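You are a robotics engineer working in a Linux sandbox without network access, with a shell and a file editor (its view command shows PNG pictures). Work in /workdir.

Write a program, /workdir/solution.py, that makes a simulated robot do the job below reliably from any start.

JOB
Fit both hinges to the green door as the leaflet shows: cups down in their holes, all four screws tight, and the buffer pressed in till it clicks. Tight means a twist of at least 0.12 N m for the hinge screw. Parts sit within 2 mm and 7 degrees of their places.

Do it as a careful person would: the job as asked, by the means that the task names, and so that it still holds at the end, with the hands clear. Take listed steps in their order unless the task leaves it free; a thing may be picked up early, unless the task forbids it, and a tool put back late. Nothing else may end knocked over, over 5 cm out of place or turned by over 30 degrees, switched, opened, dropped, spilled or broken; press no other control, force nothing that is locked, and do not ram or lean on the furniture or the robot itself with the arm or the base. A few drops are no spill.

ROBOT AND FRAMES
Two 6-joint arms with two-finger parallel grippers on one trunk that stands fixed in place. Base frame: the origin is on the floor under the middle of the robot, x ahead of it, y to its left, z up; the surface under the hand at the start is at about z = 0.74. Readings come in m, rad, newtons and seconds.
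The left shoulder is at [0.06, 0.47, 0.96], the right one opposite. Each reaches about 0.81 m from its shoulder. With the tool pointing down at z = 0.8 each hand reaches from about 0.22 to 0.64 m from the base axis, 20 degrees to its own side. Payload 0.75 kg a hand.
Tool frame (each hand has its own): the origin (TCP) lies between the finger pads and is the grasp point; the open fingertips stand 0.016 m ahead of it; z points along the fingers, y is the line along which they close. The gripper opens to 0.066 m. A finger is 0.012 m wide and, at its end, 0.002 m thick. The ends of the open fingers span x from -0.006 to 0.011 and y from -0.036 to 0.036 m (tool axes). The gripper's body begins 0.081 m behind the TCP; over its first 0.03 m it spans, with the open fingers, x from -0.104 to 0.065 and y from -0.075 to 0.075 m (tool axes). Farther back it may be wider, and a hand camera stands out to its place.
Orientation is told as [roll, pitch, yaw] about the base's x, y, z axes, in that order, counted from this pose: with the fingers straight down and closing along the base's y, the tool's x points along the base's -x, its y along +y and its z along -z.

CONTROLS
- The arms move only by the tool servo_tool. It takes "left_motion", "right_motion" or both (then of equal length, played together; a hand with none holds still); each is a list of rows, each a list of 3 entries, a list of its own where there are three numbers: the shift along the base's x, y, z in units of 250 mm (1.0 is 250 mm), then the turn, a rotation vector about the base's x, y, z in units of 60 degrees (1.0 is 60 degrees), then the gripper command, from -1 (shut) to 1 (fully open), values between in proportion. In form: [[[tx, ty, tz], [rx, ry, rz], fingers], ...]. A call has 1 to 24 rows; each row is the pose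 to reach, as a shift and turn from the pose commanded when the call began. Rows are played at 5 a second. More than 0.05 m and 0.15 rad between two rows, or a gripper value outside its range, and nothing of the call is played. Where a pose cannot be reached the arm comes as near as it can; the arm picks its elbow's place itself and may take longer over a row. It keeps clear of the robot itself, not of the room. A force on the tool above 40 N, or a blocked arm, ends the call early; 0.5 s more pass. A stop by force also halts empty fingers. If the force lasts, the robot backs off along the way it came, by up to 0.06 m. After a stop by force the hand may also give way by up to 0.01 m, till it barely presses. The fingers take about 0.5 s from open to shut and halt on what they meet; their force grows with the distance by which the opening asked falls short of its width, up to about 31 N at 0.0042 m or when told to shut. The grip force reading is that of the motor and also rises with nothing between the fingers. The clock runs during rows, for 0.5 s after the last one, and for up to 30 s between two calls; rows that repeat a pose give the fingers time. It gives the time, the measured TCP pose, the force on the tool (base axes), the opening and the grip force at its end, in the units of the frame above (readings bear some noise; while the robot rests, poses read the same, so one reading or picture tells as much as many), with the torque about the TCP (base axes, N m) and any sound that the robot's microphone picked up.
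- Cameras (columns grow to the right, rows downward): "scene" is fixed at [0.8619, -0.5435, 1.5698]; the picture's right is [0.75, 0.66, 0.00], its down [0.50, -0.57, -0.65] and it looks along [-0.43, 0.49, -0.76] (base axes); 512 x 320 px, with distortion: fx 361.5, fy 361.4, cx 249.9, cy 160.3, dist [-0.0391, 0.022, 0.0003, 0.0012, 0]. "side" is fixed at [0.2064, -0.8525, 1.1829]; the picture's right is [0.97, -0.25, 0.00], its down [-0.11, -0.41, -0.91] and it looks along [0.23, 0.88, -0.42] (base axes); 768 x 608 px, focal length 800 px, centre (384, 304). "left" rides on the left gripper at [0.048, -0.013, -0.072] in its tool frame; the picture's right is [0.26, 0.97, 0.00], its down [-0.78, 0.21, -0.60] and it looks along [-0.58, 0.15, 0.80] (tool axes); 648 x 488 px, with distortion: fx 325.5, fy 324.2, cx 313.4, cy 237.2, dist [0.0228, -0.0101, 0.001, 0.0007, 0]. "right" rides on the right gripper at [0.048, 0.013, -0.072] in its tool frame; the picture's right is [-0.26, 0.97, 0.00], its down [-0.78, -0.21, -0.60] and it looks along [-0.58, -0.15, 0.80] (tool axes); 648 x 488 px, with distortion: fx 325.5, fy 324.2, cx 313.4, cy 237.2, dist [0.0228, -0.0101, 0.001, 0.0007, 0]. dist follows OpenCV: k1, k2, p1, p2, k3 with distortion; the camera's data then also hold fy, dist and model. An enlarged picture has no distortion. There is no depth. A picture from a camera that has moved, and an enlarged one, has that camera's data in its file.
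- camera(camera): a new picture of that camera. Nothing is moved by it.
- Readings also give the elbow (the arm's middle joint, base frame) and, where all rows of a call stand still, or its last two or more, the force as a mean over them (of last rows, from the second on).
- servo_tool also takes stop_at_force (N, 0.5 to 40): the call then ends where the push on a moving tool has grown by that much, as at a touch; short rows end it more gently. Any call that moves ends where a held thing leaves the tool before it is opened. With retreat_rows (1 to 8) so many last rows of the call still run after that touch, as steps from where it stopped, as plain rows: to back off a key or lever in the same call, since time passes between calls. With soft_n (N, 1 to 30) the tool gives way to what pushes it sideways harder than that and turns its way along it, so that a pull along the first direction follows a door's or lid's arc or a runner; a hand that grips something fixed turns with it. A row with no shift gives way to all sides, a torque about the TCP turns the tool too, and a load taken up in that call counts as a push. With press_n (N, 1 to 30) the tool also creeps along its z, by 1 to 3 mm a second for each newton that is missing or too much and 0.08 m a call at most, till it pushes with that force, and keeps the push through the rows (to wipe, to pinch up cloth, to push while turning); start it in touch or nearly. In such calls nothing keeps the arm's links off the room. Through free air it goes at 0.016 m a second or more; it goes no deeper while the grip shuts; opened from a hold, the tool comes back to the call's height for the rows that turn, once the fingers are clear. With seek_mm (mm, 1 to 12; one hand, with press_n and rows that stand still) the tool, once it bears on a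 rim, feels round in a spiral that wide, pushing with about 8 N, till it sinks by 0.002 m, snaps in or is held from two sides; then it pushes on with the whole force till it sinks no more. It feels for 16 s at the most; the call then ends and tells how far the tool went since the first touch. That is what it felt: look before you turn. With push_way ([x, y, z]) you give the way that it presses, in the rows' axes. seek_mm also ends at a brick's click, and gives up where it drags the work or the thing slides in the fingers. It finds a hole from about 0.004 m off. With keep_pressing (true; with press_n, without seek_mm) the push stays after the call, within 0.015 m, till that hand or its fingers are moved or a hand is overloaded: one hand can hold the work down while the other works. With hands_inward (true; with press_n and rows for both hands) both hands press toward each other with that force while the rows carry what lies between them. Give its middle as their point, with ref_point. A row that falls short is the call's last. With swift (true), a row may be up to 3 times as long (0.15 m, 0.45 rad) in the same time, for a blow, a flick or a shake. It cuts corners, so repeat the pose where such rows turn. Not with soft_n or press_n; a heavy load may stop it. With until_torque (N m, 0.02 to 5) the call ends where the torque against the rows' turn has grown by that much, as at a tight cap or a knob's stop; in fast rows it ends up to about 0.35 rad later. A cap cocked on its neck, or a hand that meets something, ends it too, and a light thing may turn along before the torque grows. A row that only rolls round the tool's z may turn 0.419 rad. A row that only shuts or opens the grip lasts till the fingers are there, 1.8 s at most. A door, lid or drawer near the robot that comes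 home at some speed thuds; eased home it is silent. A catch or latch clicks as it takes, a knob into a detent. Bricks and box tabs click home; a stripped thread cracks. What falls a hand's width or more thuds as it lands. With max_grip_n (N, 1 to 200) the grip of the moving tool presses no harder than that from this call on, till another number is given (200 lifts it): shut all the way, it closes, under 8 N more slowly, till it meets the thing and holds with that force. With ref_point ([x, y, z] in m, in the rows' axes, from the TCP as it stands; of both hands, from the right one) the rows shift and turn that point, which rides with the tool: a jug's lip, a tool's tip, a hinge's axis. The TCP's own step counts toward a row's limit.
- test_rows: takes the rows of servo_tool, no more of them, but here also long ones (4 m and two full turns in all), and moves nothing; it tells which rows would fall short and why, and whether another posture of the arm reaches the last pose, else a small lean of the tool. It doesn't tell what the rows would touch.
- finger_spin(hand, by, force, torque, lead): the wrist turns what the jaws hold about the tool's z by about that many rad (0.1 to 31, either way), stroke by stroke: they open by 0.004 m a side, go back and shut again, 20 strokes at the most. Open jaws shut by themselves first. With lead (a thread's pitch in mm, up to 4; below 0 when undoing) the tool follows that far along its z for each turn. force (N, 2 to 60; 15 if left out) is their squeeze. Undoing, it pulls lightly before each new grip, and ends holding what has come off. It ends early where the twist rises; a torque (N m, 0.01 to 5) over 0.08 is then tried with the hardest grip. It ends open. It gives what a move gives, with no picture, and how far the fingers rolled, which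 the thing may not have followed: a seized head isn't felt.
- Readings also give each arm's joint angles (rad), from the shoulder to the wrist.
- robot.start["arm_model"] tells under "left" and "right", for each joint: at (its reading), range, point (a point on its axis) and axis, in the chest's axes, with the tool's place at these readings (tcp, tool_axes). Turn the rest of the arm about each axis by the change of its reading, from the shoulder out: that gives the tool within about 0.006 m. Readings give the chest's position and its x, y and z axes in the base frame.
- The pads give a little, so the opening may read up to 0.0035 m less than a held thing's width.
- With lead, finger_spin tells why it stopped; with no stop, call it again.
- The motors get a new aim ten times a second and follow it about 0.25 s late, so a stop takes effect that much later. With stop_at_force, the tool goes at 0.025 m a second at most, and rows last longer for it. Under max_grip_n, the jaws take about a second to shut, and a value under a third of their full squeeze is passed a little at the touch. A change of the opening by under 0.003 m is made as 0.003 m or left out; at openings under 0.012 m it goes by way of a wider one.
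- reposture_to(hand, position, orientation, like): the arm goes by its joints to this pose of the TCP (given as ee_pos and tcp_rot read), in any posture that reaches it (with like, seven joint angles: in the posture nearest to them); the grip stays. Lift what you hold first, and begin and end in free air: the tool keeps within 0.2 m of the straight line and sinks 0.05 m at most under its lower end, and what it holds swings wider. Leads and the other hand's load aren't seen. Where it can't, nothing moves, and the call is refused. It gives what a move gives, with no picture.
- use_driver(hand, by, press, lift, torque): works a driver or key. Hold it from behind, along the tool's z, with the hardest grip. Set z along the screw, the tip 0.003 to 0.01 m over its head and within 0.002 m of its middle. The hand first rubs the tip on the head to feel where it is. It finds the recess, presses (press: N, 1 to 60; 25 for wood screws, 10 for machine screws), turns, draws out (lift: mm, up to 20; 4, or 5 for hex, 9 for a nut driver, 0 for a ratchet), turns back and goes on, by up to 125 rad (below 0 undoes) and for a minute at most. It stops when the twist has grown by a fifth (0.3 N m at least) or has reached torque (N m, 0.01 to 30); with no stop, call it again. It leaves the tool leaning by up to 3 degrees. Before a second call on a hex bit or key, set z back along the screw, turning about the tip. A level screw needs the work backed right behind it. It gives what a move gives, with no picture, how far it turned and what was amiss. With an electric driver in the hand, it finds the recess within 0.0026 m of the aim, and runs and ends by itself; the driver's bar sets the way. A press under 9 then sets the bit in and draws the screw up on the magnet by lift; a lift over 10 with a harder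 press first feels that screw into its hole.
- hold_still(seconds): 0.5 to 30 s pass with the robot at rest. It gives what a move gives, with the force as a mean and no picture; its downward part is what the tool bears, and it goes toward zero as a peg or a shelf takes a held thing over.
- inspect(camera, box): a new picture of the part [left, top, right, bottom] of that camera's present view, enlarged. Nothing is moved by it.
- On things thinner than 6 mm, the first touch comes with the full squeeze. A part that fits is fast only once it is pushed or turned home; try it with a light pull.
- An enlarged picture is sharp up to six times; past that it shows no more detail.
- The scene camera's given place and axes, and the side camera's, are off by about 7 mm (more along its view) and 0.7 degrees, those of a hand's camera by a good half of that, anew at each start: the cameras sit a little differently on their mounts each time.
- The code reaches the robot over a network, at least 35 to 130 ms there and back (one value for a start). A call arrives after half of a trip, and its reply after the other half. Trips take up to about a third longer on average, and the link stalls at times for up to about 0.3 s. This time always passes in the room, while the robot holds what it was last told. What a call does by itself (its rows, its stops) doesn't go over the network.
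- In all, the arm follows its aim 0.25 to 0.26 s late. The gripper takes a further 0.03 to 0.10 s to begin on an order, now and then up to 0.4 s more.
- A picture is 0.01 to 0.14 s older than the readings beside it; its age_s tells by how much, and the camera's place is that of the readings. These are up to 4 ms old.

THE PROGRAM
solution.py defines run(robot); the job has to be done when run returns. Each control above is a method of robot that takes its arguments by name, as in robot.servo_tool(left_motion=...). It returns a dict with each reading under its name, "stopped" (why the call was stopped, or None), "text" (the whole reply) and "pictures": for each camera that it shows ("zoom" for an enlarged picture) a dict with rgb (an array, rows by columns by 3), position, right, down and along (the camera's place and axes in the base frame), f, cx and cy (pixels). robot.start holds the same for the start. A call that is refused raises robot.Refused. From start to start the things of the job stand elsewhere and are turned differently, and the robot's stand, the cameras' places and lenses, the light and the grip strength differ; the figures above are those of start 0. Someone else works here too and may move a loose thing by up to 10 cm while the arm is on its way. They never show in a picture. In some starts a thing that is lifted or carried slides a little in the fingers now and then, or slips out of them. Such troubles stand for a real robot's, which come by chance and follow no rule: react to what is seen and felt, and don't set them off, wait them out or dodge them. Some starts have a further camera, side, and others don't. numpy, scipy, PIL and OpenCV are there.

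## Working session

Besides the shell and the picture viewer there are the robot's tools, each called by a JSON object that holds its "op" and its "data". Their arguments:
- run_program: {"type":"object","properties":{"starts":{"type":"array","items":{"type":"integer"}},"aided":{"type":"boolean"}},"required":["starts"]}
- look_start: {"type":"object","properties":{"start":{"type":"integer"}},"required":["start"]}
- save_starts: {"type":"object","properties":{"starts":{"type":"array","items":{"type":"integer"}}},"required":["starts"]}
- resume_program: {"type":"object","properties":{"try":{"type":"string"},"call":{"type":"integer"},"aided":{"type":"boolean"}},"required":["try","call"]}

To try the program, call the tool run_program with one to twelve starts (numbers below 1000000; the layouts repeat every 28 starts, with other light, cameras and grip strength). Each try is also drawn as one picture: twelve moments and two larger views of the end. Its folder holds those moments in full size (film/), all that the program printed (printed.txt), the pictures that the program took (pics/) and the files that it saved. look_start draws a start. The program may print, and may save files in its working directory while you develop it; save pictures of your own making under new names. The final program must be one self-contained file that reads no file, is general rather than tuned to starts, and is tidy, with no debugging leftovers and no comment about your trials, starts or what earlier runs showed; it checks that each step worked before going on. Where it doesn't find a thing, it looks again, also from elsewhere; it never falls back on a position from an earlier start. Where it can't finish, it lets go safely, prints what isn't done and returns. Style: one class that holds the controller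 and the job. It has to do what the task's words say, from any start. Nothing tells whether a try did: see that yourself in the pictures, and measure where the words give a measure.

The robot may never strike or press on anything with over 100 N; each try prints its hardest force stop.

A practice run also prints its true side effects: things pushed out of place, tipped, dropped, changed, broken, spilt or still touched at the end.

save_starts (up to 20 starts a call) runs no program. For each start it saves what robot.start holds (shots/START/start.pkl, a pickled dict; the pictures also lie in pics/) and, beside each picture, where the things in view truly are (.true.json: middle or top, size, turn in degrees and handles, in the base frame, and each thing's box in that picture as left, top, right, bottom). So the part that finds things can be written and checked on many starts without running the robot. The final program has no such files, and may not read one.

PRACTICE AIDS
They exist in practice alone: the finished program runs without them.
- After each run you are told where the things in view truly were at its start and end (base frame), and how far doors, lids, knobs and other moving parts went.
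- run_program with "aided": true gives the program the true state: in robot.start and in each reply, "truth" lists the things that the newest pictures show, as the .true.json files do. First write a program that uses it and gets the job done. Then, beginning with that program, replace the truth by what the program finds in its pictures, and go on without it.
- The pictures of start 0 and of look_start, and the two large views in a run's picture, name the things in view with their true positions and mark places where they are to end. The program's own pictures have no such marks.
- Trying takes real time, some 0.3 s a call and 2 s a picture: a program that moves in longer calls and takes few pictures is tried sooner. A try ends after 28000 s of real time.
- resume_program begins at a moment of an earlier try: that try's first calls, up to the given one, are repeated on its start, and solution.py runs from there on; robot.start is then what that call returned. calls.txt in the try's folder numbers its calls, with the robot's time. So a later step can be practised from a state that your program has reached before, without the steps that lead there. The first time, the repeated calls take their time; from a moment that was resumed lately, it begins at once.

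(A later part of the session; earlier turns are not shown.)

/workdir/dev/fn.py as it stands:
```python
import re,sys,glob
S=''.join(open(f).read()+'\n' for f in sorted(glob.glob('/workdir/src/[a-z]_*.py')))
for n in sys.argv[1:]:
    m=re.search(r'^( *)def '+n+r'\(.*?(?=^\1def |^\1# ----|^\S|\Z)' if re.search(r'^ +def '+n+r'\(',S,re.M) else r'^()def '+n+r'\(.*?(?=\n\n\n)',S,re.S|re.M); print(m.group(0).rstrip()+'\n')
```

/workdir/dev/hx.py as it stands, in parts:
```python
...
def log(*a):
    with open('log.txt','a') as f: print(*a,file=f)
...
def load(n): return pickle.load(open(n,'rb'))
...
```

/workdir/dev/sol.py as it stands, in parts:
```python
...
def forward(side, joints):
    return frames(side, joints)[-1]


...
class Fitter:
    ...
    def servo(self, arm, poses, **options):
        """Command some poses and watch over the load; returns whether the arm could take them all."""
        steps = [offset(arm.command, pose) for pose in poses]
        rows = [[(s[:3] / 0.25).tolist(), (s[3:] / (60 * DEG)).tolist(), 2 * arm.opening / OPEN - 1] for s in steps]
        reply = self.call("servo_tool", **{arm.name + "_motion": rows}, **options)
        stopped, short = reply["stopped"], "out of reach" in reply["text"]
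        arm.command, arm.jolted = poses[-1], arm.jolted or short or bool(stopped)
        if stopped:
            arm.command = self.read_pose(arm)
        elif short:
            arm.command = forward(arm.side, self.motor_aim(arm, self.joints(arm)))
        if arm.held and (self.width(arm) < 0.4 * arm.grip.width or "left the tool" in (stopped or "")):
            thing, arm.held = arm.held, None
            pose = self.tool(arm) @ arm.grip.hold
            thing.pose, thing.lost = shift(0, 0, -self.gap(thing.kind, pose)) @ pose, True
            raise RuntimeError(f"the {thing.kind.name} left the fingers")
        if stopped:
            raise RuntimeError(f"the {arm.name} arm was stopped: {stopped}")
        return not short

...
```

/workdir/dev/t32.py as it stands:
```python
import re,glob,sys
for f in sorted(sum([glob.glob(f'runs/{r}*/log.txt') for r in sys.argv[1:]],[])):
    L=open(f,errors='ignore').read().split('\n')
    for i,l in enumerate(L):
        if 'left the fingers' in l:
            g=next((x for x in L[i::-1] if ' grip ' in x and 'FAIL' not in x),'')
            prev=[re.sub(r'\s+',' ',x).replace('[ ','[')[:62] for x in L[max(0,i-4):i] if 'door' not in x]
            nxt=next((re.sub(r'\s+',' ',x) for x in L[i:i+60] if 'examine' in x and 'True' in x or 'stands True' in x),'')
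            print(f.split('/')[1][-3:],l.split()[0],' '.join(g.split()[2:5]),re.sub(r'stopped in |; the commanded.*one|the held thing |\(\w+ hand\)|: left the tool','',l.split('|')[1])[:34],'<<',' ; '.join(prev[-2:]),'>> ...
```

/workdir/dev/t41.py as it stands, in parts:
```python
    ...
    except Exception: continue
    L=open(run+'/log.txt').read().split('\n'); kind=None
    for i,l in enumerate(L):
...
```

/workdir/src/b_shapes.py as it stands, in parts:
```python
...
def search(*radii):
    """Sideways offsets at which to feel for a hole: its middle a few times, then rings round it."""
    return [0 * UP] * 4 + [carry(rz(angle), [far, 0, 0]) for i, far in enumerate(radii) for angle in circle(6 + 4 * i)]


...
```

```bash
cd /workdir; python dev/fn.py route paced clearance shortfall; cat dev/hx.py | head -120; cat dev/exp_whole.py; cat dev/stub.py
```

```text
def route(start, goal, room, rng, margin=0.03):
    """Corners of a free path in joint space, found with two random trees, or None."""
    ends = np.array([start, goal])
    tight = room(ends) - 0.002

    def free(a, b):
        joints = between(a, b, 0.02)
        needed = (tight + 0.09 * abs(joints[:, None] - ends).max(2)).min(1)
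        return (room(joints) > np.minimum(needed, margin)).all()

    def branch(tree, i):
        return [] if i < 0 else branch(tree, tree[i][1]) + [tree[i][0]]

    if free(start, goal):
        return [start, goal]
    trees = [[(start, -1)], [(goal, -1)]]
    for count in range(1200):
        scatter = rng.normal(0, 0.15 + count / 1000, 6) * [0.5, 1, 1, 1, 1, 1] - [0, 0.15, 0.1, 0, 0, 0]
        new = np.clip(start + (goal - start) * rng.random() + scatter, LOWEST + 0.15, HIGHEST - 0.15)
        new[2] = np.clip(new[2], 0.6, 2.75)
        for second, tree in enumerate(trees[::1 - 2 * (count % 2)]):
            i = np.argmin(norm([node - new for node, _ in tree], axis=1))
            step = new - tree[i][0]
            new = new if second else tree[i][0] + step * min(1, 0.6 / abs(step).max())
            new[4] = np.copysign(max(abs(new[4]), 0.3), new[4])
            if not free(tree[i][0], new):
                break
            tree.append((new, i))
        else:
            path = branch(trees[0], len(trees[0]) - 1) + branch(trees[1], len(trees[1]) - 1)[-2::-1]
            corners = [0]
            while corners[-1] < len(path) - 1:
                i = corners[-1]
                corners.append(next(j for j in range(len(path) - 1, i, -1) if j == i + 1 or free(path[i], path[j])))
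            return [path[i] for i in corners]
    return None

def paced(side, corners, balls, room):
    """Postures, one a row, along a path: slow where there is little room, and resting at its corners."""
    rows = []
    for a, b in zip(corners, corners[1:]):
        path = np.vstack([a, between(a, b, 0.01)])
        sweeps = norm(np.diff(spread(forward(side, path), balls), axis=0), axis=2).max(1)
        allowed = np.clip(0.6 * minimum_filter1d(room(path[1:]), 15), 0.015, 0.07)
        times = np.cumsum(np.maximum(sweeps / allowed, abs(np.diff(path, axis=0)).max(1) / 0.09))
        rows += [*path[1 + np.searchsorted(times, np.arange(1, times[-1]))], b, b]
    return rows[:-1]

def clearance(side, joints, balls, boxes):
    """Least distance of hand and forearm from the table and the boxes, for each posture."""
    poses = frames(side, joints)
    forearm = np.array([[0, 0, z, 0.036] for z in np.arange(0.04, 0.29, 0.04)])
    points = np.concatenate([spread(poses[5], balls), spread(poses[2], forearm)], -2)
    radii = np.r_[balls[:, 3], forearm[:, 3]]
    distance = points[..., 2] - TABLE
    for pose, half in BODY + boxes:
        close = ((points - pose[:3, 3]) ** 2).sum(-1) < (norm(half) + 0.08) ** 2
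        distance[close] = np.minimum(distance[close], box_distance(points[close], pose, half))
    return (distance - radii).min(-1)

def shortfall(value, easy, least):
    """Cost that is zero above easy, one at least and infinite below it."""
    return np.where(value < least, np.inf, (np.maximum(easy - value, 0) / (easy - least)) ** 2)

import pickle,time,json,glob,traceback,os
from sol import *
import sol
np.set_printoptions(linewidth=200,suppress=True,precision=2)
def sheet(ims,name='a',cols=4,w=384):
    ims=[cv2.resize(np.ascontiguousarray(i if i.ndim==3 else np.dstack([i]*3)),(w,int(round(w*ims[0].shape[0]/ims[0].shape[1]))),interpolation=cv2.INTER_AREA) for i in ims]
    while len(ims)%cols: ims.append(ims[0]*0)
    cv2.imwrite('/workdir/tmp/'+name+'.png',np.vstack([np.hstack(ims[i:i+cols]) for i in range(0,len(ims),cols)])[...,::-1])
def log(*a):
    with open('log.txt','a') as f: print(*a,file=f)
def save(n,o): pickle.dump(o,open(n+'.pkl','wb'))
def load(n): return pickle.load(open(n,'rb'))
def start_no(): return int(os.getcwd().split('start')[-1])
def truths(s):
    th={}
    for f in glob.glob(f'/workdir/shots/{s%28}/pics/*.true.json'):
        for t in json.load(open(f))['things']: th[(t['name'],tuple(t['centre']))]=t
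    return list(th.values())
def offline(V):
    F=Fitter.__new__(Fitter); F.things=[]; F.table=F.door=F.unseen=None; F.rng=np.random.default_rng(0)
    F.arms=[Record(name=n,side=s,bias=np.zeros(6),mount=np.eye(4),camera=CAMERA[n],zero=np.zeros(6),views=v,held=None,opening=OPEN,trim=np.zeros(6),sense=0) for (n,s),v in zip(SIDES.items(),V)]; return F
def draw(p,kind,T,im=None,col=(255,0,0)):
    im=p.rgb.copy() if im is None else im
    for u in edges(p,kind,T)[1]:
        if abs(u).max()<3000: cv2.circle(im,tuple(u.round().astype(int).tolist()),1,col,-1)
    return im
def true_pose(t):
    c=np.array(t['centre']); n=t['name']
    if n=='concealed hinge': K,A=HINGE,rz((t['yaw']+90)*DEG)@ry(t['tilt']*DEG)
    elif n=='hinge screw': K,A=SCREW,rz(t['yaw']*DEG)@ry(t['tilt']*DEG)
    elif n=='door buffer': K,A=BUFFER,rz(t['yaw']*DEG)@ry(t['tilt']*DEG)
    elif n=='electric cross screwdriver': return DRIVER,shift(c-[0,0,.153])@rz((t['yaw']+90)*DEG)
    elif n=='hinge block': return HINGE_BLOCK,shift(c[:2],TABLE)@rz((t['yaw']+90)*DEG)
    elif n=='screw block': return SCREW_BLOCK,shift(c[:2],TABLE)@rz((t['yaw']+90)*DEG)
    elif n=='wall unit door': return DOOR,shift(c[:2],TABLE+BOARD)@rz((t['yaw']+90)*DEG)
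    else: return None,None
    return K,shift(c-carry(A,K.middle))@A
class Dev(Fitter):
    """harness: remembers truths and pictures"""
    def __init__(s,robot):
        s.th={}; s.dabs=[]; s.pics=[]; s.n=0; super().__init__(robot); s.t0=time.time()
    def call(s,c,**a):
        r=super().call(c,**a); s.n+=1; s.why=(r.get('stopped'),r.get('left_width'),r.get('right_width'))
        if c=='inspect' and 'truth' in r: s.now=r['truth']
        return r
    def picture(s,arm,point=None,size=None):
        p=super().picture(arm,point,size); s.pics.append(p); p.truth=getattr(s,'now',[]); p.point=point; p.arm=arm.name; p.n=s.n; return p
    def err(s,thing,truth=None):
        c=[(norm(carry(T,K.middle)-carry(thing.pose,K.middle)),T,t) for t in (truth or s.pics[-1].truth) for K,T in [true_pose(t)] if K is thing.kind]
        if not c: return 'no truth'
        d,T,t=min(c,key=lambda c:c[0]); K=thing.kind
        ang=np.arccos(np.clip(T[:3,2]@thing.pose[:3,2],-1,1))/DEG
        return '%s d=%s axis %.1f yaw %.1f (tilt %s)'%(K.name,((carry(thing.pose,K.middle)-carry(T,K.middle))*1e3).round(1),ang,((heading(thing.pose)-heading(T))/DEG+180)%360-180,t['tilt'])
    def dump(s,name='state'):
        for a in s.arms: a.views=[]
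        save(name,Record(arms=s.arms,things=s.things,door=s.door,driver=s.driver,block=s.block,n=s.n,dabs=s.dabs,drawn=s.drawn,table=s.table))
def relink(S):
    K={k.name:k for k in (DOOR,HINGE,SCREW,BUFFER,DRIVER,TOOL_BLOCK,HINGE_BLOCK,SCREW_BLOCK,LEAFLET)}
    for t in S.things+[S.door]: t.kind=K[t.kind.name]; t.tried=[]; t.lost=getattr(t,'lost',False); t.fast=getattr(t,'fast',False); t.stranded=False
    return S
import functools
def traced(cls,*names):
    for n in names:
        def mk(f,n):
            def g(s,*a,**k):
                r=f(s,*a,**k); getattr(s,'on_'+n)(r,*a,**k); return r
            return g
        setattr(cls,n,mk(getattr(cls,n),n))
def mm(v): return (np.asarray(v)*1e3).round(1)
class Trace(Dev):
    verbose=True
    def lg(s,*a): log('%3d'%s.n,*a)
    def tag(s,*items):
        s.pics[-1].over=getattr(s.pics[-1],'over',[])+[(k.name,T) for k,T in items if T is not None]
    def on_examine(s,r,arm,thing,point,*a,**k):
        s.tag((thing.kind,thing.pose))
        if not r or s.unseen is None and len(s.things)>11: s.lg('examine',thing.kind.name,mm(point).round(),r,'%.2f'%thing.score)
    def refine(s,p,thing):
        T=thing.pose; r=super().refine(p,thing); s.tag((thing.kind,thing.pose)); m=thing.kind.middle
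        s.lg('refine',thing.kind.name,r,'%.2f'%thing.score,'moved %.0f axis %.0f spin %.0f'%(1e3*norm(carry(T,m)-carry(thing.pose,m)),angle_between(T,thing.pose)/DEG,heading(inv(T)@thing.pose)/DEG),'pic',len(s.pics)-1); return r
    def on_check_hold(s,r,arm,*a):
        s.tag((arm.held.kind,s.pics[-1].tool@arm.grip.hold)); x=untwist(shift(-arm.grip.point)@arm.grip.hold@arm.grip.tool@shift(arm.grip.point))
        s.lg('hold',r,'%.2f'%arm.held.score,'w %.1f'%(s.width(arm)*1e3),(x[:3]/DEG).round(1),mm(x[3:]),'' if arm.grip.fine else 'ROUGH','pic',len(s.pics)-1)
    def on_fit_door(s,r,*a,**k): s.tag((DOOR,s.door.pose)); s.lg('door',r,'%.2f'%s.door.score,mm(s.door.pose[:2,3]),'%.2f'%(heading(s.door.pose)/DEG)+s.__dict__.pop('turn',''),'pic',len(s.pics)-1)
    def on_fit_hole(s,r,*a): s.on_fit_door(r)
    def on_choose_grip(s,r,thing,fg): arm,g,T,q=r; s.lg('grip',thing.kind.name,arm.name,'fine' if g.fine else 'rough','z',g.tool[:3,2].round(2),'x',g.tool[:3,0].round(1),'q',q.round(1))
    def on_dab(s,r,arm,goal,point,way=None,deep=0,**k):
        s.dabs.append((arm.name,goal,np.array(point),way,deep,k.get('gain',.6),r,arm.trim.copy(),s.joints(arm),arm.held and arm.held.kind.name,s.n))
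        if s.verbose: s.lg('   dab',mm(r),'deep',deep,s.readings.get('sounds') or '')
    def on_fingers(s,r,arm,opening,*a):
        if opening==0 and not arm.held: s.lg('   shut w %.1f'%(s.width(arm)*1e3))
    def on_servo(s,r,arm,*a,**k):
        if not r: s.lg('SHORT',[l for l in s.readings['text'].split('\n') if 'reach' in l],s.joints(arm).round(2))
    def on_take_aim(s,r,arm,*a): s.lg('take_aim',arm.jolted)
    def on_find_driver(s,r,*a):
        s.tag((DRIVER,s.driver.pose),(BLOCK_ALONE,s.block.pose)); s.lg('driver %.2f block %.2f'%(s.driver.score,s.block.score),s.err(s.driver),'block turn %.1f'%((heading(s.block.pose)-heading(s.driver.pose))/DEG),'pic',len(s.pics)-1)
    def on_spot_driver(s,r,*a): s.lg('spot',mm(r[:2,3]))
    def on_survey(s,r): s.lg('survey',[s.err(t,truths(start_no())) for t in s.things+[s.door] if t.kind.flat or t.kind is HINGE])
    def on_set_down(s,r,arm,*a): s.lg('set down')
    def tr(s,name,near):
        c=[t for t in s.pics[-1].truth if t['name']==name]
        return min(((t['centre'],t['tilt']) for t in c),key=lambda t:norm(np.array(t[0])-near),default=None)
    def on_tip_over(s,r,arm,hole,*a): s.lg('tip',None if r is None else mm(r),s.tr('hinge screw' if arm.held.kind is SCREW else 'door buffer',s.tool(arm)[:3,3]))
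    def on_stands(s,r,arm,t,*a): s.tag((t.kind,t.pose)); s.lg('stands',r,'%.2f'%t.score,s.tr('hinge screw' if t.kind is SCREW else 'door buffer',t.pose[:3,3]),'pic',len(s.pics)-1)
    def on_aim_bit(s,r,arm,t):
        T=s.pics[-1].tool@arm.grip.hold; s.tag((BIT,T),(SCREW,t.pose)); s.lg('aim',r,'bit %.2f screw %.2f'%(s.driver.score,t.score),mm(T[:3,3]-carry(t.pose,RECESS)),'pic',len(s.pics)-1)
    def on_bear_down(s,r,arm,goal,point,force,*a):
        if s.verbose: s.lg('   bear',force,'sank %.1f'%(r*1e3),mm(offset(goal,s.tool(arm),point)[:3]),'F',s.readings[arm.name+'_wrist_force'],s.readings[arm.name+'_ft_torque'][2],*[l for l in s.readings['text'].split('\n') if 'heard' in l.lower()])
    def on_push(s,r,arm,goal,point,force,*a,**k):
        if force<0: s.lg('   pull',force,mm(offset(goal,s.tool(arm),point)),'F',s.readings[arm.name+'_wrist_force'],s.readings[arm.name+'_ft_torque'])
        if getattr(s,'pl',None): s.lg('   plough',mm(offset(s.pl[0],s.tool(arm),point)[:3]),'lead',mm((goal-s.pl[0])[:3,3]),'F',s.readings[arm.name+'_wrist_force'])
    def plough(s,arm,goal,point,way,force):
        s.lg('plough',arm.name,mm(carry(goal,point)),mm(way),goal[:3,2].round(2)); s.pl=(goal,)
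        try: super().plough(arm,goal,point,way,force)
        finally: s.pl=None
    def on_press_on(s,r,arm,d): s.lg('   press_on %.1f'%(d*1e3))
    def on_feel_level(s,r,arm,*a): s.lg('   level',mm(arm.bias))
    def on_shove(s,r,arm,goal): s.lg('   shove',mm(offset(goal,s.tool(arm))))
    def on_fit_flange(s,r,p,h,*a): s.tag((HINGE,h.pose)); s.turn=' hinge %.1f %s'%(heading(h.seat)/DEG,[t['yaw']+90 for t in p.truth if t['name']=='wall unit door' or t['name']=='concealed hinge' and norm(t['centre']-h.pose[:3,3])<.06])
    def on_seated(s,r,h,cup,*a): s.tag((HINGE,h.pose)); e=getattr(h,'error',np.zeros(6)); s.lg('seated',r,'%.2f'%h.score,(e[:3]/DEG).round(1),mm(e[3:]),[ (t['centre'],t['yaw'],t['tilt']) for t in s.pics[-1].truth if t['name'] in ('concealed hinge','wall unit door')])
from hx import *
def run(robot):
    F=Trace(robot)
    try: F.run()
    except Exception: log(traceback.format_exc()[-1200:])
    log('END',[s[0] for s in F.pending()],F.n,'calls','real %.0f'%(time.time()-F.t0),F.readings['t'],'cpu %.0f'%time.process_time(),'rss',__import__('resource').getrusage(0).ru_maxrss//1024); F.flush(); F.dump()
import sys; sys.path.insert(0,'/workdir/dev')
exec(open('/workdir/dev/exp.py').read())
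```

```bash
cd /workdir; python dev/t32.py 06 2>&1 | cut -c1-230; sed -n 120,200p dev/hx.py
```

```text
122 460 screw left fine  ('row 8 : left the tool', 0.0, 0. << 457 shut w 9.6 ; 459 hold True 0.82 w 9.6 [0.9 -0.9 -0.4] [-1.8 -0.1 2.5] pic 1 >>  [436. 197. 761.] T
157 92 hinge left fine  ('row 24 : left the tool', 0.0, 0 <<  89 shut w 17.0 ;  91 hold True 0.78 w 17.0 [-0.1 -0.5 -0.6] [0.1 0.1 0.5] pic 2 >>  [535. 80. 775.] Tr
t90 406 screw left fine  ('row 24 : left the tool', 0.0, 0 << 404 hold False 0.26 w 9.2 [-0.5 -2.8 0.1] [-0.2 0.2 0.2] pic 9 ; 404 tip None ([0.601, 0.083, 0.776], 63) >>  [450. -35. 761.] T
131 141 hinge right fine  ('row 19 : left the tool', 0.0661 << 138 shut w 17.1 ; 140 hold True 0.66 w 17.1 [-0.1 -0.9 -0.4] [-0.7 0.3 -0.6] pic >>  [715. -55. 757.] T
165 150 hinge left rough  ('row 24 : left the tool', 0.0, 0 << 147 shut w 17.2 ; 149 hold True 0.53 w 17.2 [0.2 1.7 0.5] [2. 0.3 -5.9] ROUGH pi >>  [ 469. -132. 775.]
159 374 screw right fine  ('row 8 : left the tool', 0.066,  << 373 hold True 0.71 w 9.5 [-0.2 -3.1 0.4] [0.1 0. 3.2] pic 86 ; 373 tip [0.3 -0.2 5. ] ([0.653, -0.091, 0.772], 0) >>  [645. -84. 761.] T
159 444 screw right rough  ('row 23 : left the tool', 0.066, << 441 shut w 3.5 ; 443 hold False 0.15 w 3.5 [0. 0.5 0. ] [3.2 0. 1. ] ROUGH pic  >>  [ 440. -135. 761.]
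159 714 driver left fine  ('row 8 : left the tool', 0.0, 0. << 711 shut w 41.5 ; 713 hold True 0.86 w 41.5 [0.3 -0.2 0.2] [-0.8 -0.2 1.1] pic 1 >> r [457. 60. 791.] T
193 181 hinge right fine  ('row 21 : left the tool', 0.0661 << 177 hold True 0.68 w 17.1 [0. -0.6 0.1] [0.6 -0.3 -3.4] pic 36 ; 180 hold True 0.68 w 17.1 [-0.3 -2.9 -0.1] [1.9 -0.3 -2. ] pic >>  [ 585. -160. 775.]
193 434 screw left fine  ('row 16 : left the tool', 0.0, 0 << 431 shut w 9.6 ; 433 hold True 0.68 w 9.6 [-2.1 -2.3 1.7] [-0.6 -0.2 0.2] pic 9 >>  [485. 15. 761.] Tr
193 486 screw right fine  ('row 7 : left the tool', 0.0661, << 481 shut w 9.6 ; 483 hold True 0.66 w 9.6 [1. -3.1 -1.2] [1.1 -0.2 -1.7] pic 10 >>  [ 560. -150. 761.]
t92 113 screw right rough  ('row 20 : left the tool', 0.066, << 110 shut w 9.6 ; 112 hold True 0.59 w 9.6 [0.3 -1.1 -0.1] [0.9 0.2 -1.2] ROUGH  >> 
t92 209 hinge right fine  ('row 20 : left the tool', 0.066, << 205 hold True 0.74 w 17.2 [0.2 0.6 0. ] [-1. 0.1 -0.7] pic 41 ; 208 hold True 0.68 w 17.2 [0.2 0.4 0.1] [-0.6 0.1 -1.3] pic 42 >>  [ 800. -220. 757.]
t92 501 hinge right fine  ('row 23 : left the tool', 0.066, << 498 hold True 0.69 w 17.2 [-0. 3.3 -0.1] [-4.6 0.2 2. ] pic 19 ; 500 hold True 0.58 w 17.2 [-0.1 3.5 -0. ] [-4.5 0.2 1.8] pic 2 >>  [705. -90. 757.] T
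200 114 hinge right fine  ('row 4 : left the tool', 0.066,  << 112 dab [-0.3 -0.1 0.3] deep 0.0  ; 113 shut w 17.2 >>  [ 405. -120. 775.]
200 392 screw right fine  ('row 8 : left the tool', 0.066,  << 391 hold True 0.69 w 9.6 [-0.2 -3.6 -0.2] [0.5 0.6 1.5] pic 92 ; 391 tip [-0.5 0.4 7.1] ([0.603, -0.092, 0.774], 4) >>  [725. -45. 743.] T
204 200 hinge left fine  ('row 23 : left the tool', 0.0, 0 << 197 shut w 17.2 ; 199 hold True 0.73 w 17.2 [0.4 -1.2 -0.1] [1.1 0.1 -0.8] pic 4 >>  [439. 85. 775.] Tr
221 202 hinge left fine  ('row 7 : left the tool', 0.0, 0. << 199 shut w 17.2 ; 201 hold True 0.68 w 17.2 [-0.2 0. -0.2] [-1. 0. 0.8] pic 41 >>  [570. 425. 757.] T
221 223 hinge left rough  ('row 12 : left the tool', 0.0, 0 << 219 shut w 17.2 ; 221 hold True 0.74 w 17.2 [-0.1 0.4 -0.6] [0.5 -0.2 -1.1] ROUG >>  [595. 100. 775.] T
221 309 screw right rough  ('row 12 : left the tool', 0.066, << 306 shut w 9.5 ; 308 hold True 0.72 w 9.5 [-0.4 2.6 -2.3] [0.7 -0.3 -1.6] ROUGH >>  [ 615. -250. 743.]
221 420 screw right rough  ('row 24 : left the tool', 0.066, << 415 shut w 9.6 ; 417 hold False 0.29 w 9.6 [0. 0.1 -0. ] [0.8 -0. 1.1] ROUGH pi >>  [437. -33. 761.] T
263 578 hinge right fine  ('row 10 : left the tool', 0.0661 << 575 shut w 17.1 ; 577 hold True 0.65 w 17.1 [0.1 -0.7 -0.1] [0.3 0.1 0.6] pic 11 >>  [480. 85. 775.] Tr
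263 841 hinge right fine  ('row 10 : left the tool', 0.0661 << 838 shut w 17.1 ; 840 hold True 0.69 w 17.1 [-1. -0.4 -0.1] [0.3 0.2 1.2] pic 18 >> 
265 86 screw left rough  ('row 7 : left the tool', 0.0, 0. <<  84 hold True 0.66 w 17.2 [1. 0.1 -0.1] [1.1 -0.2 -0.8] ROUGH  ;  84 DROP 0.67 0.1 161.05469483835833 [670. 100. 790.] >>  [425. 395. 757.] T
265 111 hinge left rough  ('row 5 : left the tool', 0.0, 0. << 108 shut w 12.2 ; 110 hold True 0.71 w 12.2 [-0.6 1.7 0.2] [-0. -0.1 -0.8] ROUGH >>  [415. 440. 757.] T
265 356 screw left fine  ('row 11 : left the tool', 0.0, 0 << 353 hold True 0.45 w 9.6 [0.9 -22.9 -1.5] [-0.7 -0. -0.7] pic  ; 353 tip [-4.4 -5.8 1.6] ([0.603, 0.086, 0.769], 39) >>  [415. 0. 761.] Tru
265 430 screw left rough  ('row 3 : left the tool', 0.0, 0. << 428 dab [0.4 0.8 -0.8] deep 0.002  ; 429 shut w 10.2 >>  [571. 64. 761.] Tr
265 711 screw right fine  ('row 22 : left the tool', 0.0653 << 708 shut w 9.6 ; 710 hold True 0.70 w 9.6 [-3.4 -1.8 0.4] [-1.7 0.8 1.5] pic 18 >>  [620. 95. 750.] Tr
265 940 hinge right fine  ('row 4 : left the tool', 0.066,  << 938 dab [-0.5 0.2 0.4] deep 0.0  ; 939 shut w 14.2 >>  [365. 10. 775.] Tr
265 1110 hinge right fine  ('row 4 : left the tool', 0.066,  << 1108 dab [0.3 1.4 0.9] deep 0.0  ; 1109 shut w 14.2 >> 
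267 109 hinge right fine  ('row 23 : left the tool', 0.0661 << 105 hold True 0.57 w 17.1 [0. 0.4 0.7] [0.2 0.2 -0. ] pic 30 ; 108 hold True 0.67 w 17.1 [0.5 0.1 0.7] [0.3 0.3 -0.1] pic 31 >>  [535. 130. 775.] T
267 267 screw left fine  ('row 13 : left the tool', 0.0, 0 << 264 shut w 9.5 ; 266 hold True 0.63 w 9.5 [-2.2 -0.4 1.1] [-1.4 0.1 0.8] pic 63 >>  [ 510. -205. 743.]
267 326 screw left fine  ('row 14 : left the tool', 0.0, 0 << 322 shut w 9.5 ; 324 hold True 0.69 w 9.5 [-1.5 0.1 0.8] [-1.7 0. 0.2] pic 77 >>  [600. 60. 761.] Tr
267 461 hinge right fine  ('row 19 : left the tool', 0.0661 << 458 hold True 0.64 w 17.1 [0.4 -0.3 0.4] [0.9 0.2 0.8] pic 113 ; 460 hold True 0.65 w 17.1 [0.7 -0.4 0.5] [0.7 0.3 1.2] pic 114 >>  [680. 110. 757.] T
267 548 screw left fine  ('row 6 : left the tool', 0.0, 0. << 542 shut w 9.7 ; 545 hold True 0.80 w 10.3 [0.6 -0.2 -0.2] [-1.6 0.2 -2.8] ROUG >>  [690. 125. 757.] T
267 769 screw left rough  ('row 3 : left the tool', 0.0, 0. << 767 dab [-0.3 1. 1.4] deep 0.002  ; 768 shut w 16.2 >>  [566. 132. 761.] T
267 787 screw left rough  ('row 3 : left the tool', 0.0076, << 785 dab [-0.1 0.1 1.5] deep 0.002  ; 786 shut w 16.4 >>  [564. 134. 761.] T
267 1046 screw right fine  ('row 7 : left the tool', 0.0653, << 1043 shut w 9.5 ; 1045 hold True 0.80 w 9.5 [-2.8 -1.6 0.5] [-1. 0.4 1.8] pic 25 >> w [415. -70. 761.] 
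267 1067 screw right rough  ('row 11 : left the tool', 0.0653 << 1063 shut w 10.1 ; 1065 hold True 0.65 w 10.1 [0.1 -1.1 -0.4] [-1.4 -0. -1.2] ROU >> w [540. -60. 761.] 
267 1093 screw left fine  ('row 13 : left the tool', 0.0, 0 << 1089 shut w 9.7 ; 1091 hold True 0.70 w 9.7 [2.1 0.5 -1.6] [-1.1 -0. 0.8] pic 27 >> w [ 500. -200. 743.
270 1015 driver right fine  ('row 11 : left the tool', 0.066, << 1012 shut w 41.6 ; 1014 hold True 0.89 w 41.6 [0.1 0.5 0.2] [0.1 0.5 1.2] pic 235 >> er [412. 13. 791.] 
291 695 screw left fine  ('row 9 : left the tool', 0.0, 0. << 694 hold True 0.61 w 9.8 [-1.9 -0.6 1.3] [-2. -0. 0.9] pic 148 ; 694 tip [1.5 -0.8 5.8] ([0.512, 0.145, 0.773], 1) >>  [595. 290. 743.] T
291 766 screw left rough  ('row 4 : left the tool', 0.0, 0. << 764 SHORT ["left hand out of reach, approached as far as the a ; 765 take_aim False >>  [490. -23. 761.] T
293 449 hinge left fine  ('row 21 : left the tool', 0.0, 0 << 447 HOED [655.8 157.2 755.2] ([0.647, 0.16, 0.748], 180) pic 9 ; 447 CLEAR screw [655.8 157.2 755.2] >> 
294 344 screw right fine  ('row 17 : left the tool', 0.066, << 341 shut w 9.7 ; 343 hold True 0.61 w 9.7 [-0.1 -1.2 0.1] [-1.4 0. 1. ] pic 82 >>  [465. 5. 761.] Tru
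294 365 screw right rough  ('row 7 : left the tool', 0.066,  << 360 shut w 9.9 ; 362 hold True 0.62 w 9.9 [0.8 2.2 0.7] [0.5 0.2 -0.6] ROUGH pi >>  [390. 90. 761.] Tr
298 280 screw left fine  ('row 1 : left the tool', 0.0, 0. << 279 hold True 0.43 w 9.7 [-0.4 -2.6 0.1] [-0.9 -0.2 0.6] pic 6 ; 279 tip [-0.1 2. 1.5] None >>  [599. 92. 761.] Tr
300 555 buffer right rough  ('row 5 : left the tool', 0.0661, << 550 shut w 15.0 ; 552 hold True 0.72 w 15.0 [0.7 -1.7 -0.9] [0.9 0.2 -2.3] ROUGH >> r [ 450. -310. 744.
    def on_seated(s,r,h,cup,*a): s.tag((HINGE,h.pose)); e=getattr(h,'error',np.zeros(6)); s.lg('seated',r,'%.2f'%h.score,(e[:3]/DEG).round(1),mm(e[3:]),[ (t['centre'],t['yaw'],t['tilt']) for t in s.pics[-1].truth if t['name'] in ('concealed hinge','wall unit door')])
    def report(s,e): s.lg('FAIL',e,'|',s.why if 'left the' in str(e) else '' if isinstance(e,RuntimeError) else traceback.format_exc()[-900:])
    def follow(s,arm,path):
        st=Record(path=np.array(path),q0=s.joints(arm),side=arm.side,balls=s.balls(arm),boxes=s.obstacles(),n=s.n)
        try: return super().follow(arm,path)
        except RuntimeError as e:
            st.q1=s.joints(arm); st.text=s.readings['text']; save('stop%d'%s.n,st); raise
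    def attempt(s,m,*a):
        if s.n>getattr(s,"limit",1100): sol.TRIES=0; raise SystemError('call limit')
        s.lg('STEP',next((p[0] for p in s.pending() if p[1]==m),''),m.__name__,'t=%.0f real=%.0f'%(s.readings['t'],time.time()-s.t0))
        r=super().attempt(m,*a); s.flush(); return r
    def flush(s):
        for i,p in enumerate(s.pics):
            if p is not None and not getattr(p,'stored',0):
                p.stored=1; q=Record(**{**vars(p),'cache':{}}); q.rgb=cv2.imencode('.jpg',p.rgb,[1,95])[1]; save('p%03d'%i,q)
            if p is not None and i<len(s.pics)-2: s.pics[i]=None
    def restore(s,path):
        S=relink(load(path)); lens=[a.lens for a in s.arms]
        s.arms,s.things,s.door,s.driver,s.block,s.n=S.arms,S.things,S.door,S.driver,S.block,S.n; s.drawn=getattr(S,'drawn',s.drawn)
    def __init__(s,robot):
        if 'left' not in robot.start.get('pictures',{}): robot.start.setdefault('pictures',{}).update(left=None,right=None)
        super().__init__(robot); sol.print=lambda *a: s.report(a[1]) if len(a)>1 else None
    def check(s,name):
        pics,s.pics=s.pics,[]; s.dump(name); s.pics=pics; s.lg('CHECKPOINT',name)
traced(Trace,'fit_hole','press_on','push','shove','fit_flange','find_driver','spot_driver','survey','fingers','servo','take_aim','examine','check_hold','fit_door','choose_grip','dab','set_down','seated','tip_over','stands','aim_bit','bear_down')
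def pic(run,i):
    p=load(glob.glob(f'/workdir/runs/{run}*')[0]+'/p%03d.pkl'%i); p.rgb=cv2.imdecode(p.rgb,1); return p
def show(run,idx,cols=4,w=480):
    K={k.name:k for k in (DOOR,HINGE,SCREW,BUFFER,DRIVER,BIT,TOOL_BLOCK,BLOCK_ALONE)}; ims=[]
    for i in idx:
        r,i=i if isinstance(i,tuple) else (run,i)
        p=pic(r,i); im=p.rgb.copy()
        for (n,T),c in zip(getattr(p,'over',[])[::-1],((255,0,0),(0,0,255),(0,255,255))): draw(p,K[n],T,im,c)
        cv2.putText(im,str(i),(5,30),0,1,(255,255,0),2); ims.append(im)
    sheet(ims,cols=cols,w=w)
def revive(run,name='state'):
    S=relink(load(glob.glob(f'/workdir/runs/{run}*')[0]+f'/{name}.pkl'))
    F=offline([[],[]]); F.arms,F.things,F.door,F.driver,F.block,F.unseen=S.arms,S.things,S.door,S.driver,S.block,None
    F.joints=lambda arm:PARKED; return F
```

```bash
cd /workdir; cat > dev/t42.py <<'EOF'
import re,glob,sys
sys.path.insert(0,'/workdir/dev')
from hx import *
for f in sorted(sum([glob.glob(f'runs/{r}*/stop*.pkl') for r in sys.argv[1:]],[]),key=lambda f:(f.split('/')[1],int(re.findall(r'stop(\d+)',f)[0]))):
    st=load(f)
    if 'left the tool' not in st.text or len(st.path)<6: continue
    L=open(f.rsplit('/',1)[0]+'/log.txt',errors='ignore').read().split('\n')
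    n=int(re.findall(r'stop(\d+)',f)[0])
    i=next((i for i,l in enumerate(L) if 'left the fingers' in l and l.split()[0].isdigit() and int(l.split()[0])>=n),None)
    if i is None: continue
    nxt=next((re.sub(r'\s+',' ',x) for x in L[i:i+60] if 'examine' in x and 'True' in x),'')
    P=forward(st.side,np.vstack([st.q0,st.path]))[:,:3,3]; at=forward(st.side,st.q1)[:3,3]
    k=norm(P-at,axis=1).argmin()
    v=norm(P[min(k,len(P)-1)]-P[max(k-2,0)])/0.4
    r=lambda p:(p*1e3).round().astype(int).tolist()
    print(f.split('/')[1][-3:],n,L[i].split()[3],'L' if st.side>0 else 'R','from',r(P[0]),'to',r(P[-1]),'xmax',r(P[:,0].max()),'zmax',r(P[:,2].max()),'row %d/%d'%(k,len(P)),'at',r(at),'v %.2f'%v,'>>',re.findall(r'\[.*?\]',nxt)[:1])
EOF
python dev/t42.py 06
```

```text
122 460 screw L from [386, 219, 793] to [558, 244, 811] xmax 586 zmax 1070 row 6/35 at [445, 209, 827] v 0.08 >> ['[436. 197. 761.]']
157 92 hinge L from [663, 418, 839] to [393, 76, 813] xmax 663 zmax 1035 row 20/28 at [494, 114, 929] v 0.24 >> ['[535. 80. 775.]']
t90 406 screw L from [597, 80, 803] to [462, 10, 796] xmax 597 zmax 895 row 13/20 at [508, 20, 875] v 0.08 >> ['[450. -35. 761.]']
131 141 hinge R from [449, -120, 857] to [659, -118, 852] xmax 659 zmax 1000 row 15/19 at [657, -110, 875] v 0.08 >> ['[715. -55. 757.]']
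165 150 hinge L from [682, 190, 841] to [414, -106, 869] xmax 682 zmax 1107 row 17/24 at [458, -112, 1010] v 0.31 >> ['[ 469. -132. 775.]']
159 444 screw R from [599, -80, 795] to [411, -153, 803] xmax 599 zmax 935 row 19/22 at [416, -150, 812] v 0.07 >> ['[ 440. -135. 761.]']
159 714 driver L from [409, 58, 802] to [597, 153, 1007] xmax 597 zmax 1007 row 7/26 at [457, 63, 898] v 0.11 >> ['[457. 60. 791.]']
193 181 hinge R from [605, -186, 863] to [527, -141, 863] xmax 606 zmax 1053 row 15/17 at [531, -141, 873] v 0.08 >> ['[ 585. -160. 775.]']
193 434 screw L from [419, 78, 791] to [566, 69, 809] xmax 566 zmax 924 row 10/24 at [466, 48, 868] v 0.09 >> ['[485. 15. 761.]']
193 486 screw R from [541, -562, 769] to [577, -167, 809] xmax 683 zmax 1332 row 41/52 at [508, -116, 843] v 0.10 >> ['[ 560. -150. 761.]']
t92 113 screw R from [440, -105, 776] to [509, -203, 800] xmax 566 zmax 1030 row 15/22 at [541, -162, 874] v 0.26 >> []
t92 209 hinge R from [643, -132, 860] to [539, -72, 860] xmax 708 zmax 1054 row 14/17 at [562, -75, 882] v 0.10 >> ['[ 800. -220. 757.]']
t92 501 hinge R from [640, -133, 852] to [562, -88, 852] xmax 640 zmax 1103 row 17/21 at [573, -86, 883] v 0.07 >> ['[705. -90. 757.]']
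204 200 hinge L from [454, 236, 845] to [430, 97, 869] xmax 534 zmax 1057 row 18/20 at [437, 97, 881] v 0.10 >> ['[439. 85. 775.]']
221 202 hinge L from [617, 348, 839] to [367, 63, 869] xmax 650 zmax 1140 row 6/42 at [647, 343, 960] v 0.18 >> ['[570. 425. 757.]']
221 223 hinge L from [597, 487, 785] to [417, 93, 867] xmax 705 zmax 1101 row 26/37 at [651, 187, 1028] v 0.19 >> ['[595. 100. 775.]']
221 309 screw R from [640, -360, 773] to [430, -144, 800] xmax 642 zmax 1010 row 10/25 at [606, -206, 962] v 0.16 >> ['[ 615. -250. 743.]']
221 420 screw R from [617, -258, 774] to [425, -34, 798] xmax 703 zmax 1061 row 64/65 at [428, -36, 799] v 0.03 >> ['[437. -33. 761.]']
263 578 hinge R from [322, 31, 857] to [656, -36, 839] xmax 672 zmax 1178 row 10/51 at [427, 52, 929] v 0.07 >> ['[480. 85. 775.]']
263 841 hinge R from [301, 43, 857] to [648, -25, 839] xmax 648 zmax 1113 row 7/41 at [347, 70, 1016] v 0.21 >> []
265 86 screw L from [344, -67, 773] to [662, 107, 798] xmax 662 zmax 985 row 25/31 at [651, 60, 840] v 0.08 >> ['[425. 395. 757.]']
265 111 hinge L from [437, 391, 816] to [439, 140, 841] xmax 518 zmax 1082 row 4/26 at [481, 373, 893] v 0.14 >> ['[415. 440. 757.]']
265 356 screw L from [602, 86, 803] to [423, -61, 807] xmax 602 zmax 1044 row 9/22 at [558, -39, 970] v 0.22 >> ['[415. 0. 761.]']
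265 711 screw R from [577, -356, 775] to [606, -102, 808] xmax 621 zmax 1099 row 21/36 at [571, -9, 1078] v 0.12 >> ['[620. 95. 750.]']
267 109 hinge R from [619, -66, 861] to [515, -6, 861] xmax 619 zmax 1127 row 15/21 at [509, 38, 947] v 0.23 >> ['[535. 130. 775.]']
267 267 screw L from [403, -55, 790] to [602, 137, 810] xmax 602 zmax 1031 row 8/37 at [470, -92, 954] v 0.15 >> ['[ 510. -205. 743.]']
267 326 screw L from [402, -56, 790] to [602, 136, 810] xmax 602 zmax 879 row 31/38 at [590, 99, 828] v 0.06 >> ['[600. 60. 761.]']
267 461 hinge R from [628, -70, 860] to [524, -10, 860] xmax 628 zmax 1176 row 12/20 at [554, 27, 1016] v 0.34 >> ['[680. 110. 757.]']
267 548 screw L from [559, 135, 799] to [373, -100, 795] xmax 559 zmax 1165 row 20/31 at [460, -70, 1091] v 0.19 >> ['[690. 125. 757.]']
267 1046 screw R from [388, -66, 792] to [559, -45, 812] xmax 559 zmax 998 row 6/23 at [439, -52, 851] v 0.08 >> ['[415. -70. 761.]']
267 1067 screw R from [414, -74, 797] to [381, -115, 796] xmax 549 zmax 948 row 11/34 at [544, -124, 868] v 0.06 >> ['[540. -60. 761.]']
267 1093 screw L from [532, -48, 791] to [559, -37, 810] xmax 559 zmax 1206 row 26/37 at [451, -110, 866] v 0.21 >> ['[ 500. -200. 743.]']
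270 1015 driver R from [317, 50, 802] to [492, -137, 1004] xmax 496 zmax 1222 row 8/26 at [407, 15, 938] v 0.16 >> ['[412. 13. 791.]']
291 766 screw L from [496, 7, 843] to [431, 169, 801] xmax 559 zmax 1054 row 2/24 at [484, -15, 869] v 0.08 >> ['[490. -23. 761.]']
293 449 hinge L from [627, 189, 836] to [436, 75, 875] xmax 670 zmax 1051 row 30/33 at [440, 75, 887] v 0.09 >> []
294 344 screw R from [343, -70, 776] to [599, -46, 809] xmax 599 zmax 998 row 12/25 at [494, -24, 975] v 0.24 >> ['[465. 5. 761.]']
294 365 screw R from [452, -1, 791] to [413, -107, 797] xmax 454 zmax 1017 row 31/45 at [424, 16, 955] v 0.10 >> ['[390. 90. 761.]']
300 555 buffer R from [518, -418, 779] to [410, -199, 801] xmax 544 zmax 889 row 20/26 at [444, -222, 823] v 0.09 >> ['[ 450. -310. 744.]']
```

```bash
cd /workdir; cat > dev/t43.py <<'EOF'
import re,glob,sys
import numpy as np
rows=[]
for f in sorted(sum([glob.glob(f'runs/{r}*/log.txt') for r in sys.argv[1:]],[])):
    L=open(f,errors='ignore').read().split('\n')
    hold=None; dab=None; scr=False
    for i,l in enumerate(L):
        if ' STEP ' in l: scr='set screw' in l; dab=None
        if not scr: continue
        m=re.search(r'hold (True|False) \S+ w (\S+) \[(.*?)\] \[(.*?)\]',l)
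        if m:
            h=(float(m[2]),np.array(m[3].split(),float),np.array(m[4].split(),float),m[1])
            if dab is not None and hold is not None: rows.append((f[5:17],l.split()[0],hold,dab,h))
            hold=h; dab=None
        m=re.search(r'dab \[(.*?)\] deep 0.001',l)
        if m: dab=np.array(m[1].split(),float)
        if 'left the fingers' in l and any(' tip ' in x for x in L[i-2:i]) and hold is not None:
            print('LOST',f[5:17],l.split()[0],l.split('|')[1][:22],hold[0],hold[1],hold[2],'slid %.1f'%(hold[2]@[.88,0,.47]),hold[3],re.sub(r'\s+',' ',L[i-1])[:40])
n=np.array([.88,0,.47])
B=np.array([r[2][2]@n for r in rows]); A=np.array([r[4][2]@n for r in rows]); print(len(rows))
print('before',np.percentile(B,[0,5,25,50,75,95,100]).round(1)); print('after',np.percentile(A,[0,2,5,10,25,50,75,95,100]).round(1)); print('change',np.percentile(A-B,[0,2,5,10,25,50,75,95,100]).round(1))
for r in sorted(rows,key=lambda r:r[4][2]@n)[:14]: print(r[0],r[1],r[2][2],'->',r[4][2],'w',r[2][0],r[4][0],'piv',r[4][1],r[4][3],'dab',r[3])
X=np.array([r[2][2] for r in rows]); print(X.mean(0).round(1),X.std(0).round(1))
EOF
python dev/t43.py 05 06; grep -n "PAD" src/a_geometry.py; python dev/fn.py between hand_balls finger_solids
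```

```text
105:OPEN, PAD = 0.066, 0.0035                                # widest opening; pads' middle in x
def between(a, b, step):
    """Postures on the way from a to b; while the wrist is nearly straight, only its pitch moves."""
    pitch = np.linspace(a[4], b[4], 100)
    progress = np.r_[0, np.cumsum(np.clip(abs(pitch[1:]) - 0.11, 1e-4, 0.15))]
    path = a + np.outer(progress / progress[-1], b - a)
    path[:, 4] = pitch
    length = np.r_[0, np.cumsum(abs(np.diff(path, axis=0)).max(1) + 1e-9)]
    marks = np.linspace(0, length[-1], int(length[-1] / step) + 2)[1:]
    return np.array([np.interp(marks, length, angles) for angles in path.T]).T

def hand_balls(opening):
    """Spheres (x, y, z, radius) in the tool frame that cover the fingers, gripper and camera."""
    balls = [[tip + (root - tip) * f, s * (opening / 2 + 0.001 + 0.016 * f), 0.015 - 0.069 * f, 0.0002 + 0.0145 * f]
             for s in (1, -1) for tip, root in ((-0.001, -0.02), (0.008, 0.021))
             for f in (0, 0.07, 0.15, 0.25, 0.38, 0.52, 0.68, 0.85, 1)]
    balls += [[x, s * (opening / 2 + 0.017), -0.069, 0.019] for x in (-0.01, 0.01) for s in (1, -1)]
    balls += [[x, y, -0.09, 0.023] for x in (-0.007, 0.007) for y in np.linspace(-0.064, 0.064, 8)]
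    balls += [[0.052, y, -0.086, 0.021] for y in (-0.013, 0.013)]
    balls += [[x, y, z, 0.024] for x, z in ((-0.098, -0.117), (-0.076, -0.128), (-0.052, -0.128))
              for y in (-0.01, 0.01)]
    return np.array(balls + [[-0.008, 0, -0.118, 0.035], [0, 0, -0.155, 0.037], [0, 0, -0.195, 0.039]])

def finger_solids(tool, opening):
    finger = MM * np.array([[x, y, z] for xs, ys, z in FINGER for x in xs for y in ys]) + [0, opening / 2, 0]
    return [ConvexHull(carry(tool, finger * [1, side, 1])).equations for side in (1, -1)]
Traceback (most recent call last):
  File "/workdir/dev/t43.py", line 18, in <module>
    print('LOST',f[5:17],l.split()[0],l.split('|')[1][:22],hold[0],hold[1],hold[2],'slid %.1f'%(hold[2]@[.88,0,.47]),hold[3],re.sub(r'\s+',' ',L[i-1])[:40])
                                      ~~~~~~~~~~~~^^^
IndexError: list index out of range
```

```bash
cd /workdir; sed -i "s/l.split('|')\[1\]\[:22\]/(l+'|').split('|')[1][:22]/" dev/t43.py; python dev/t43.py 05 06; grep -n "FINGER" src/a_geometry.py | head -3; grep -n -A3 "^FINGER" src/a_geometry.py
```

```text
LOST 050_start28/ 353  9.6 [-1.9 -1.5  1.7] [-0.2 -0.2  0.7] slid 0.2 True 352 tip [ 0.3 -0.7 5. ] ([0.64, -0.07, 0
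LOST 050_start33/ 294  9.5 [-5.1 17.6  4.3] [-4.  -0.3  2.2] slid -2.5 True 293 tip [ 2.1 -0.3 5.1] ([0.605, -0.14, 
LOST 050_start34/ 232  9.5 [-0.7  0.1 -1. ] [-3.8  0.5  0.8] slid -3.0 True 231 tip [0.1 0.9 2. ] ([0.605, 0.04, 0.7
LOST 051_start41/ 285  ('stopped in row 1 (l 9.6 [-2.9 -5.6  1.5] [-1.8  0.6  1.3] slid -1.0 True 284 tip [1.7 1.4 1.4] ([0.603, 0.094, 0.
LOST 053_start43/ 439  ('stopped in row 3 (r 9.9 [ 0.8  1.  -0.9] [-2.1  0.2  0.4] slid -1.7 True 438 tip [-0. -0.7 1.2] ([0.609, -0.041, 
LOST 053_start46/ 322  ('stopped in row 8 (l 10.1 [-2.9 -5.3 -0.5] [ 1.3 -0.9 -0.9] slid 0.7 True 321 tip [ 0.8 -0.7 5.8] ([0.604, 0.138, 
LOST 056_start81/ 493  ('stopped in row 8 (r 9.5 [ 0.7 -5.9 -1.7] [ 1.4 -0.4 -0.9] slid 0.8 True 492 tip [ 0.4 -0.1 4. ] ([0.614, -0.136,
LOST 058_start73/ 641  ('stopped in row 8 (r 9.5 [ 2.7  2.  -3.8] [ 0.3 -0.1  4.1] slid 2.2 True 640 tip [-0.7 -0.7 5.2] ([0.518, -0.047,
LOST 059_start97/ 344  (None, 0.0031, 0.066) 9.6 [ 1.3 -4.4 -1.1] [-1.   0.1  0.7] slid -0.6 True 343 tip [ 1.7 -3. 8.2] ([0.605, 0.083, 0
LOST 060_start90/ 406  ('stopped in row 24 ( 9.2 [-0.5 -2.8  0.1] [-0.2  0.2  0.2] slid -0.1 False 404 tip None ([0.601, 0.083, 0.776], 63)
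LOST 062_start159 374  ('stopped in row 8 (r 9.5 [-0.2 -3.1  0.4] [0.1 0.  3.2] slid 1.6 True 373 tip [ 0.3 -0.2 5. ] ([0.653, -0.091,
LOST 064_start200 392  ('stopped in row 8 (r 9.6 [-0.2 -3.6 -0.2] [0.5 0.6 1.5] slid 1.1 True 391 tip [-0.5 0.4 7.1] ([0.603, -0.092, 
LOST 066_start265 356  ('stopped in row 11 ( 9.6 [  0.9 -22.9  -1.5] [-0.7 -0.  -0.7] slid -0.9 True 353 tip [-4.4 -5.8 1.6] ([0.603, 0.086, 
LOST 067_start291 695  ('stopped in row 9 (l 9.8 [-1.9 -0.6  1.3] [-2.  -0.   0.9] slid -1.3 True 694 tip [ 1.5 -0.8 5.8] ([0.512, 0.145, 
LOST 067_start298 280  ('stopped in row 1 (l 9.7 [-0.4 -2.6  0.1] [-0.9 -0.2  0.6] slid -0.5 True 279 tip [-0.1 2. 1.5] None
631
before [-5.1 -1.8 -0.7 -0.1  0.6  1.5  3.6]
after [-5.1 -2.2 -2.1 -1.6 -0.8 -0.2  0.6  1.6  4.7]
change [-2.6 -1.4 -0.7 -0.4 -0.1  0.   0.   0.4  3.9]
050_start33/ 393 [-5.7 -0.1 -0.1] -> [-5.7 -0.4 -0.1] w 9.7 9.7 piv [-4.5 -9.6  3.2] True dab [-1.3 -0.8 -0.6]
060_start122 438 [-3.   0.1  2. ] -> [-4.6  0.2  1. ] w 9.6 9.6 piv [ 3.3 -0.5 -1.8] True dab [0.4 0.6 0.7]
067_start301 264 [-0.9 -0.1  0.4] -> [-3.3 -0.4 -0.6] w 9.3 9.7 piv [ 5.5 -0.2 -5.3] True dab [ 0.4 -0.7 -0.2]
065_start229 215 [-3.1  0.2  1. ] -> [-3.5  0.2 -0.1] w 9.5 9.5 piv [  0.2 -10.4  -0.2] True dab [ 0.4 -0.   0.4]
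050_start34/ 231 [-3.7  0.5  0.7] -> [-3.8  0.5  0.8] w 9.5 9.5 piv [-0.7  0.1 -1. ] True dab [1.8 0.8 1.8]
050_start34/ 229 [-1.6  0.5  1. ] -> [-3.7  0.5  0.7] w 9.7 9.5 piv [-0.6 -0.5 -0.9] True dab [-1.  -2.4  0.2]
059_start97/ 265 [-1.7  0.2 -1.3] -> [-2.1  0.2 -2. ] w 9.6 9.6 piv [-0.8 -2.4  0.2] True dab [-0.6  0.3  0.5]
061_start135 307 [-2.1  0.3  1.7] -> [-2.8  0.4 -0.4] w 9.5 9.5 piv [ 1.   0.1 -2.2] True dab [ 0.7  0.2 -1. ]
056_start76/ 354 [-2.6 -0.   1.4] -> [-3.2 -0.1  0.4] w 9.4 9.4 piv [  3.2 -11.3  -1.1] True dab [0.1 0.3 0.9]
060_start157 246 [-2.2  0.4  0.3] -> [-3.6  0.6  1.4] w 9.5 9.5 piv [-2.4 -2.1 -1.1] True dab [ 0.5 -1.1 -1. ]
051_start41/ 386 [-3.5  0.2  1.9] -> [-3.7  0.3  1.9] w 9.6 9.6 piv [ 5.9  2.7 -5. ] True dab [ 1.6 -0.5  2.4]
062_start174 861 [-1.4  0.6  0.2] -> [-2.2  0.5 -0.9] w 9.5 9.5 piv [ 1.6  1.3 -1.8] True dab [-2.3  0.4 -0.4]
051_start39/ 426 [-4.1  0.   2.9] -> [-4.1  0.1  2.9] w 9.5 9.5 piv [ 4.   0.7 -5.9] True dab [-0.3  0.4  1.3]
051_start39/ 430 [-4.   0.1  2.9] -> [-4.1 -0.   2.9] w 9.5 9.5 piv [ 3.8 -0.1 -5. ] True dab [ 0.7 -0.6  1.3]
[-0.7  0.2  1.2] [1.1 0.4 1.3]
```

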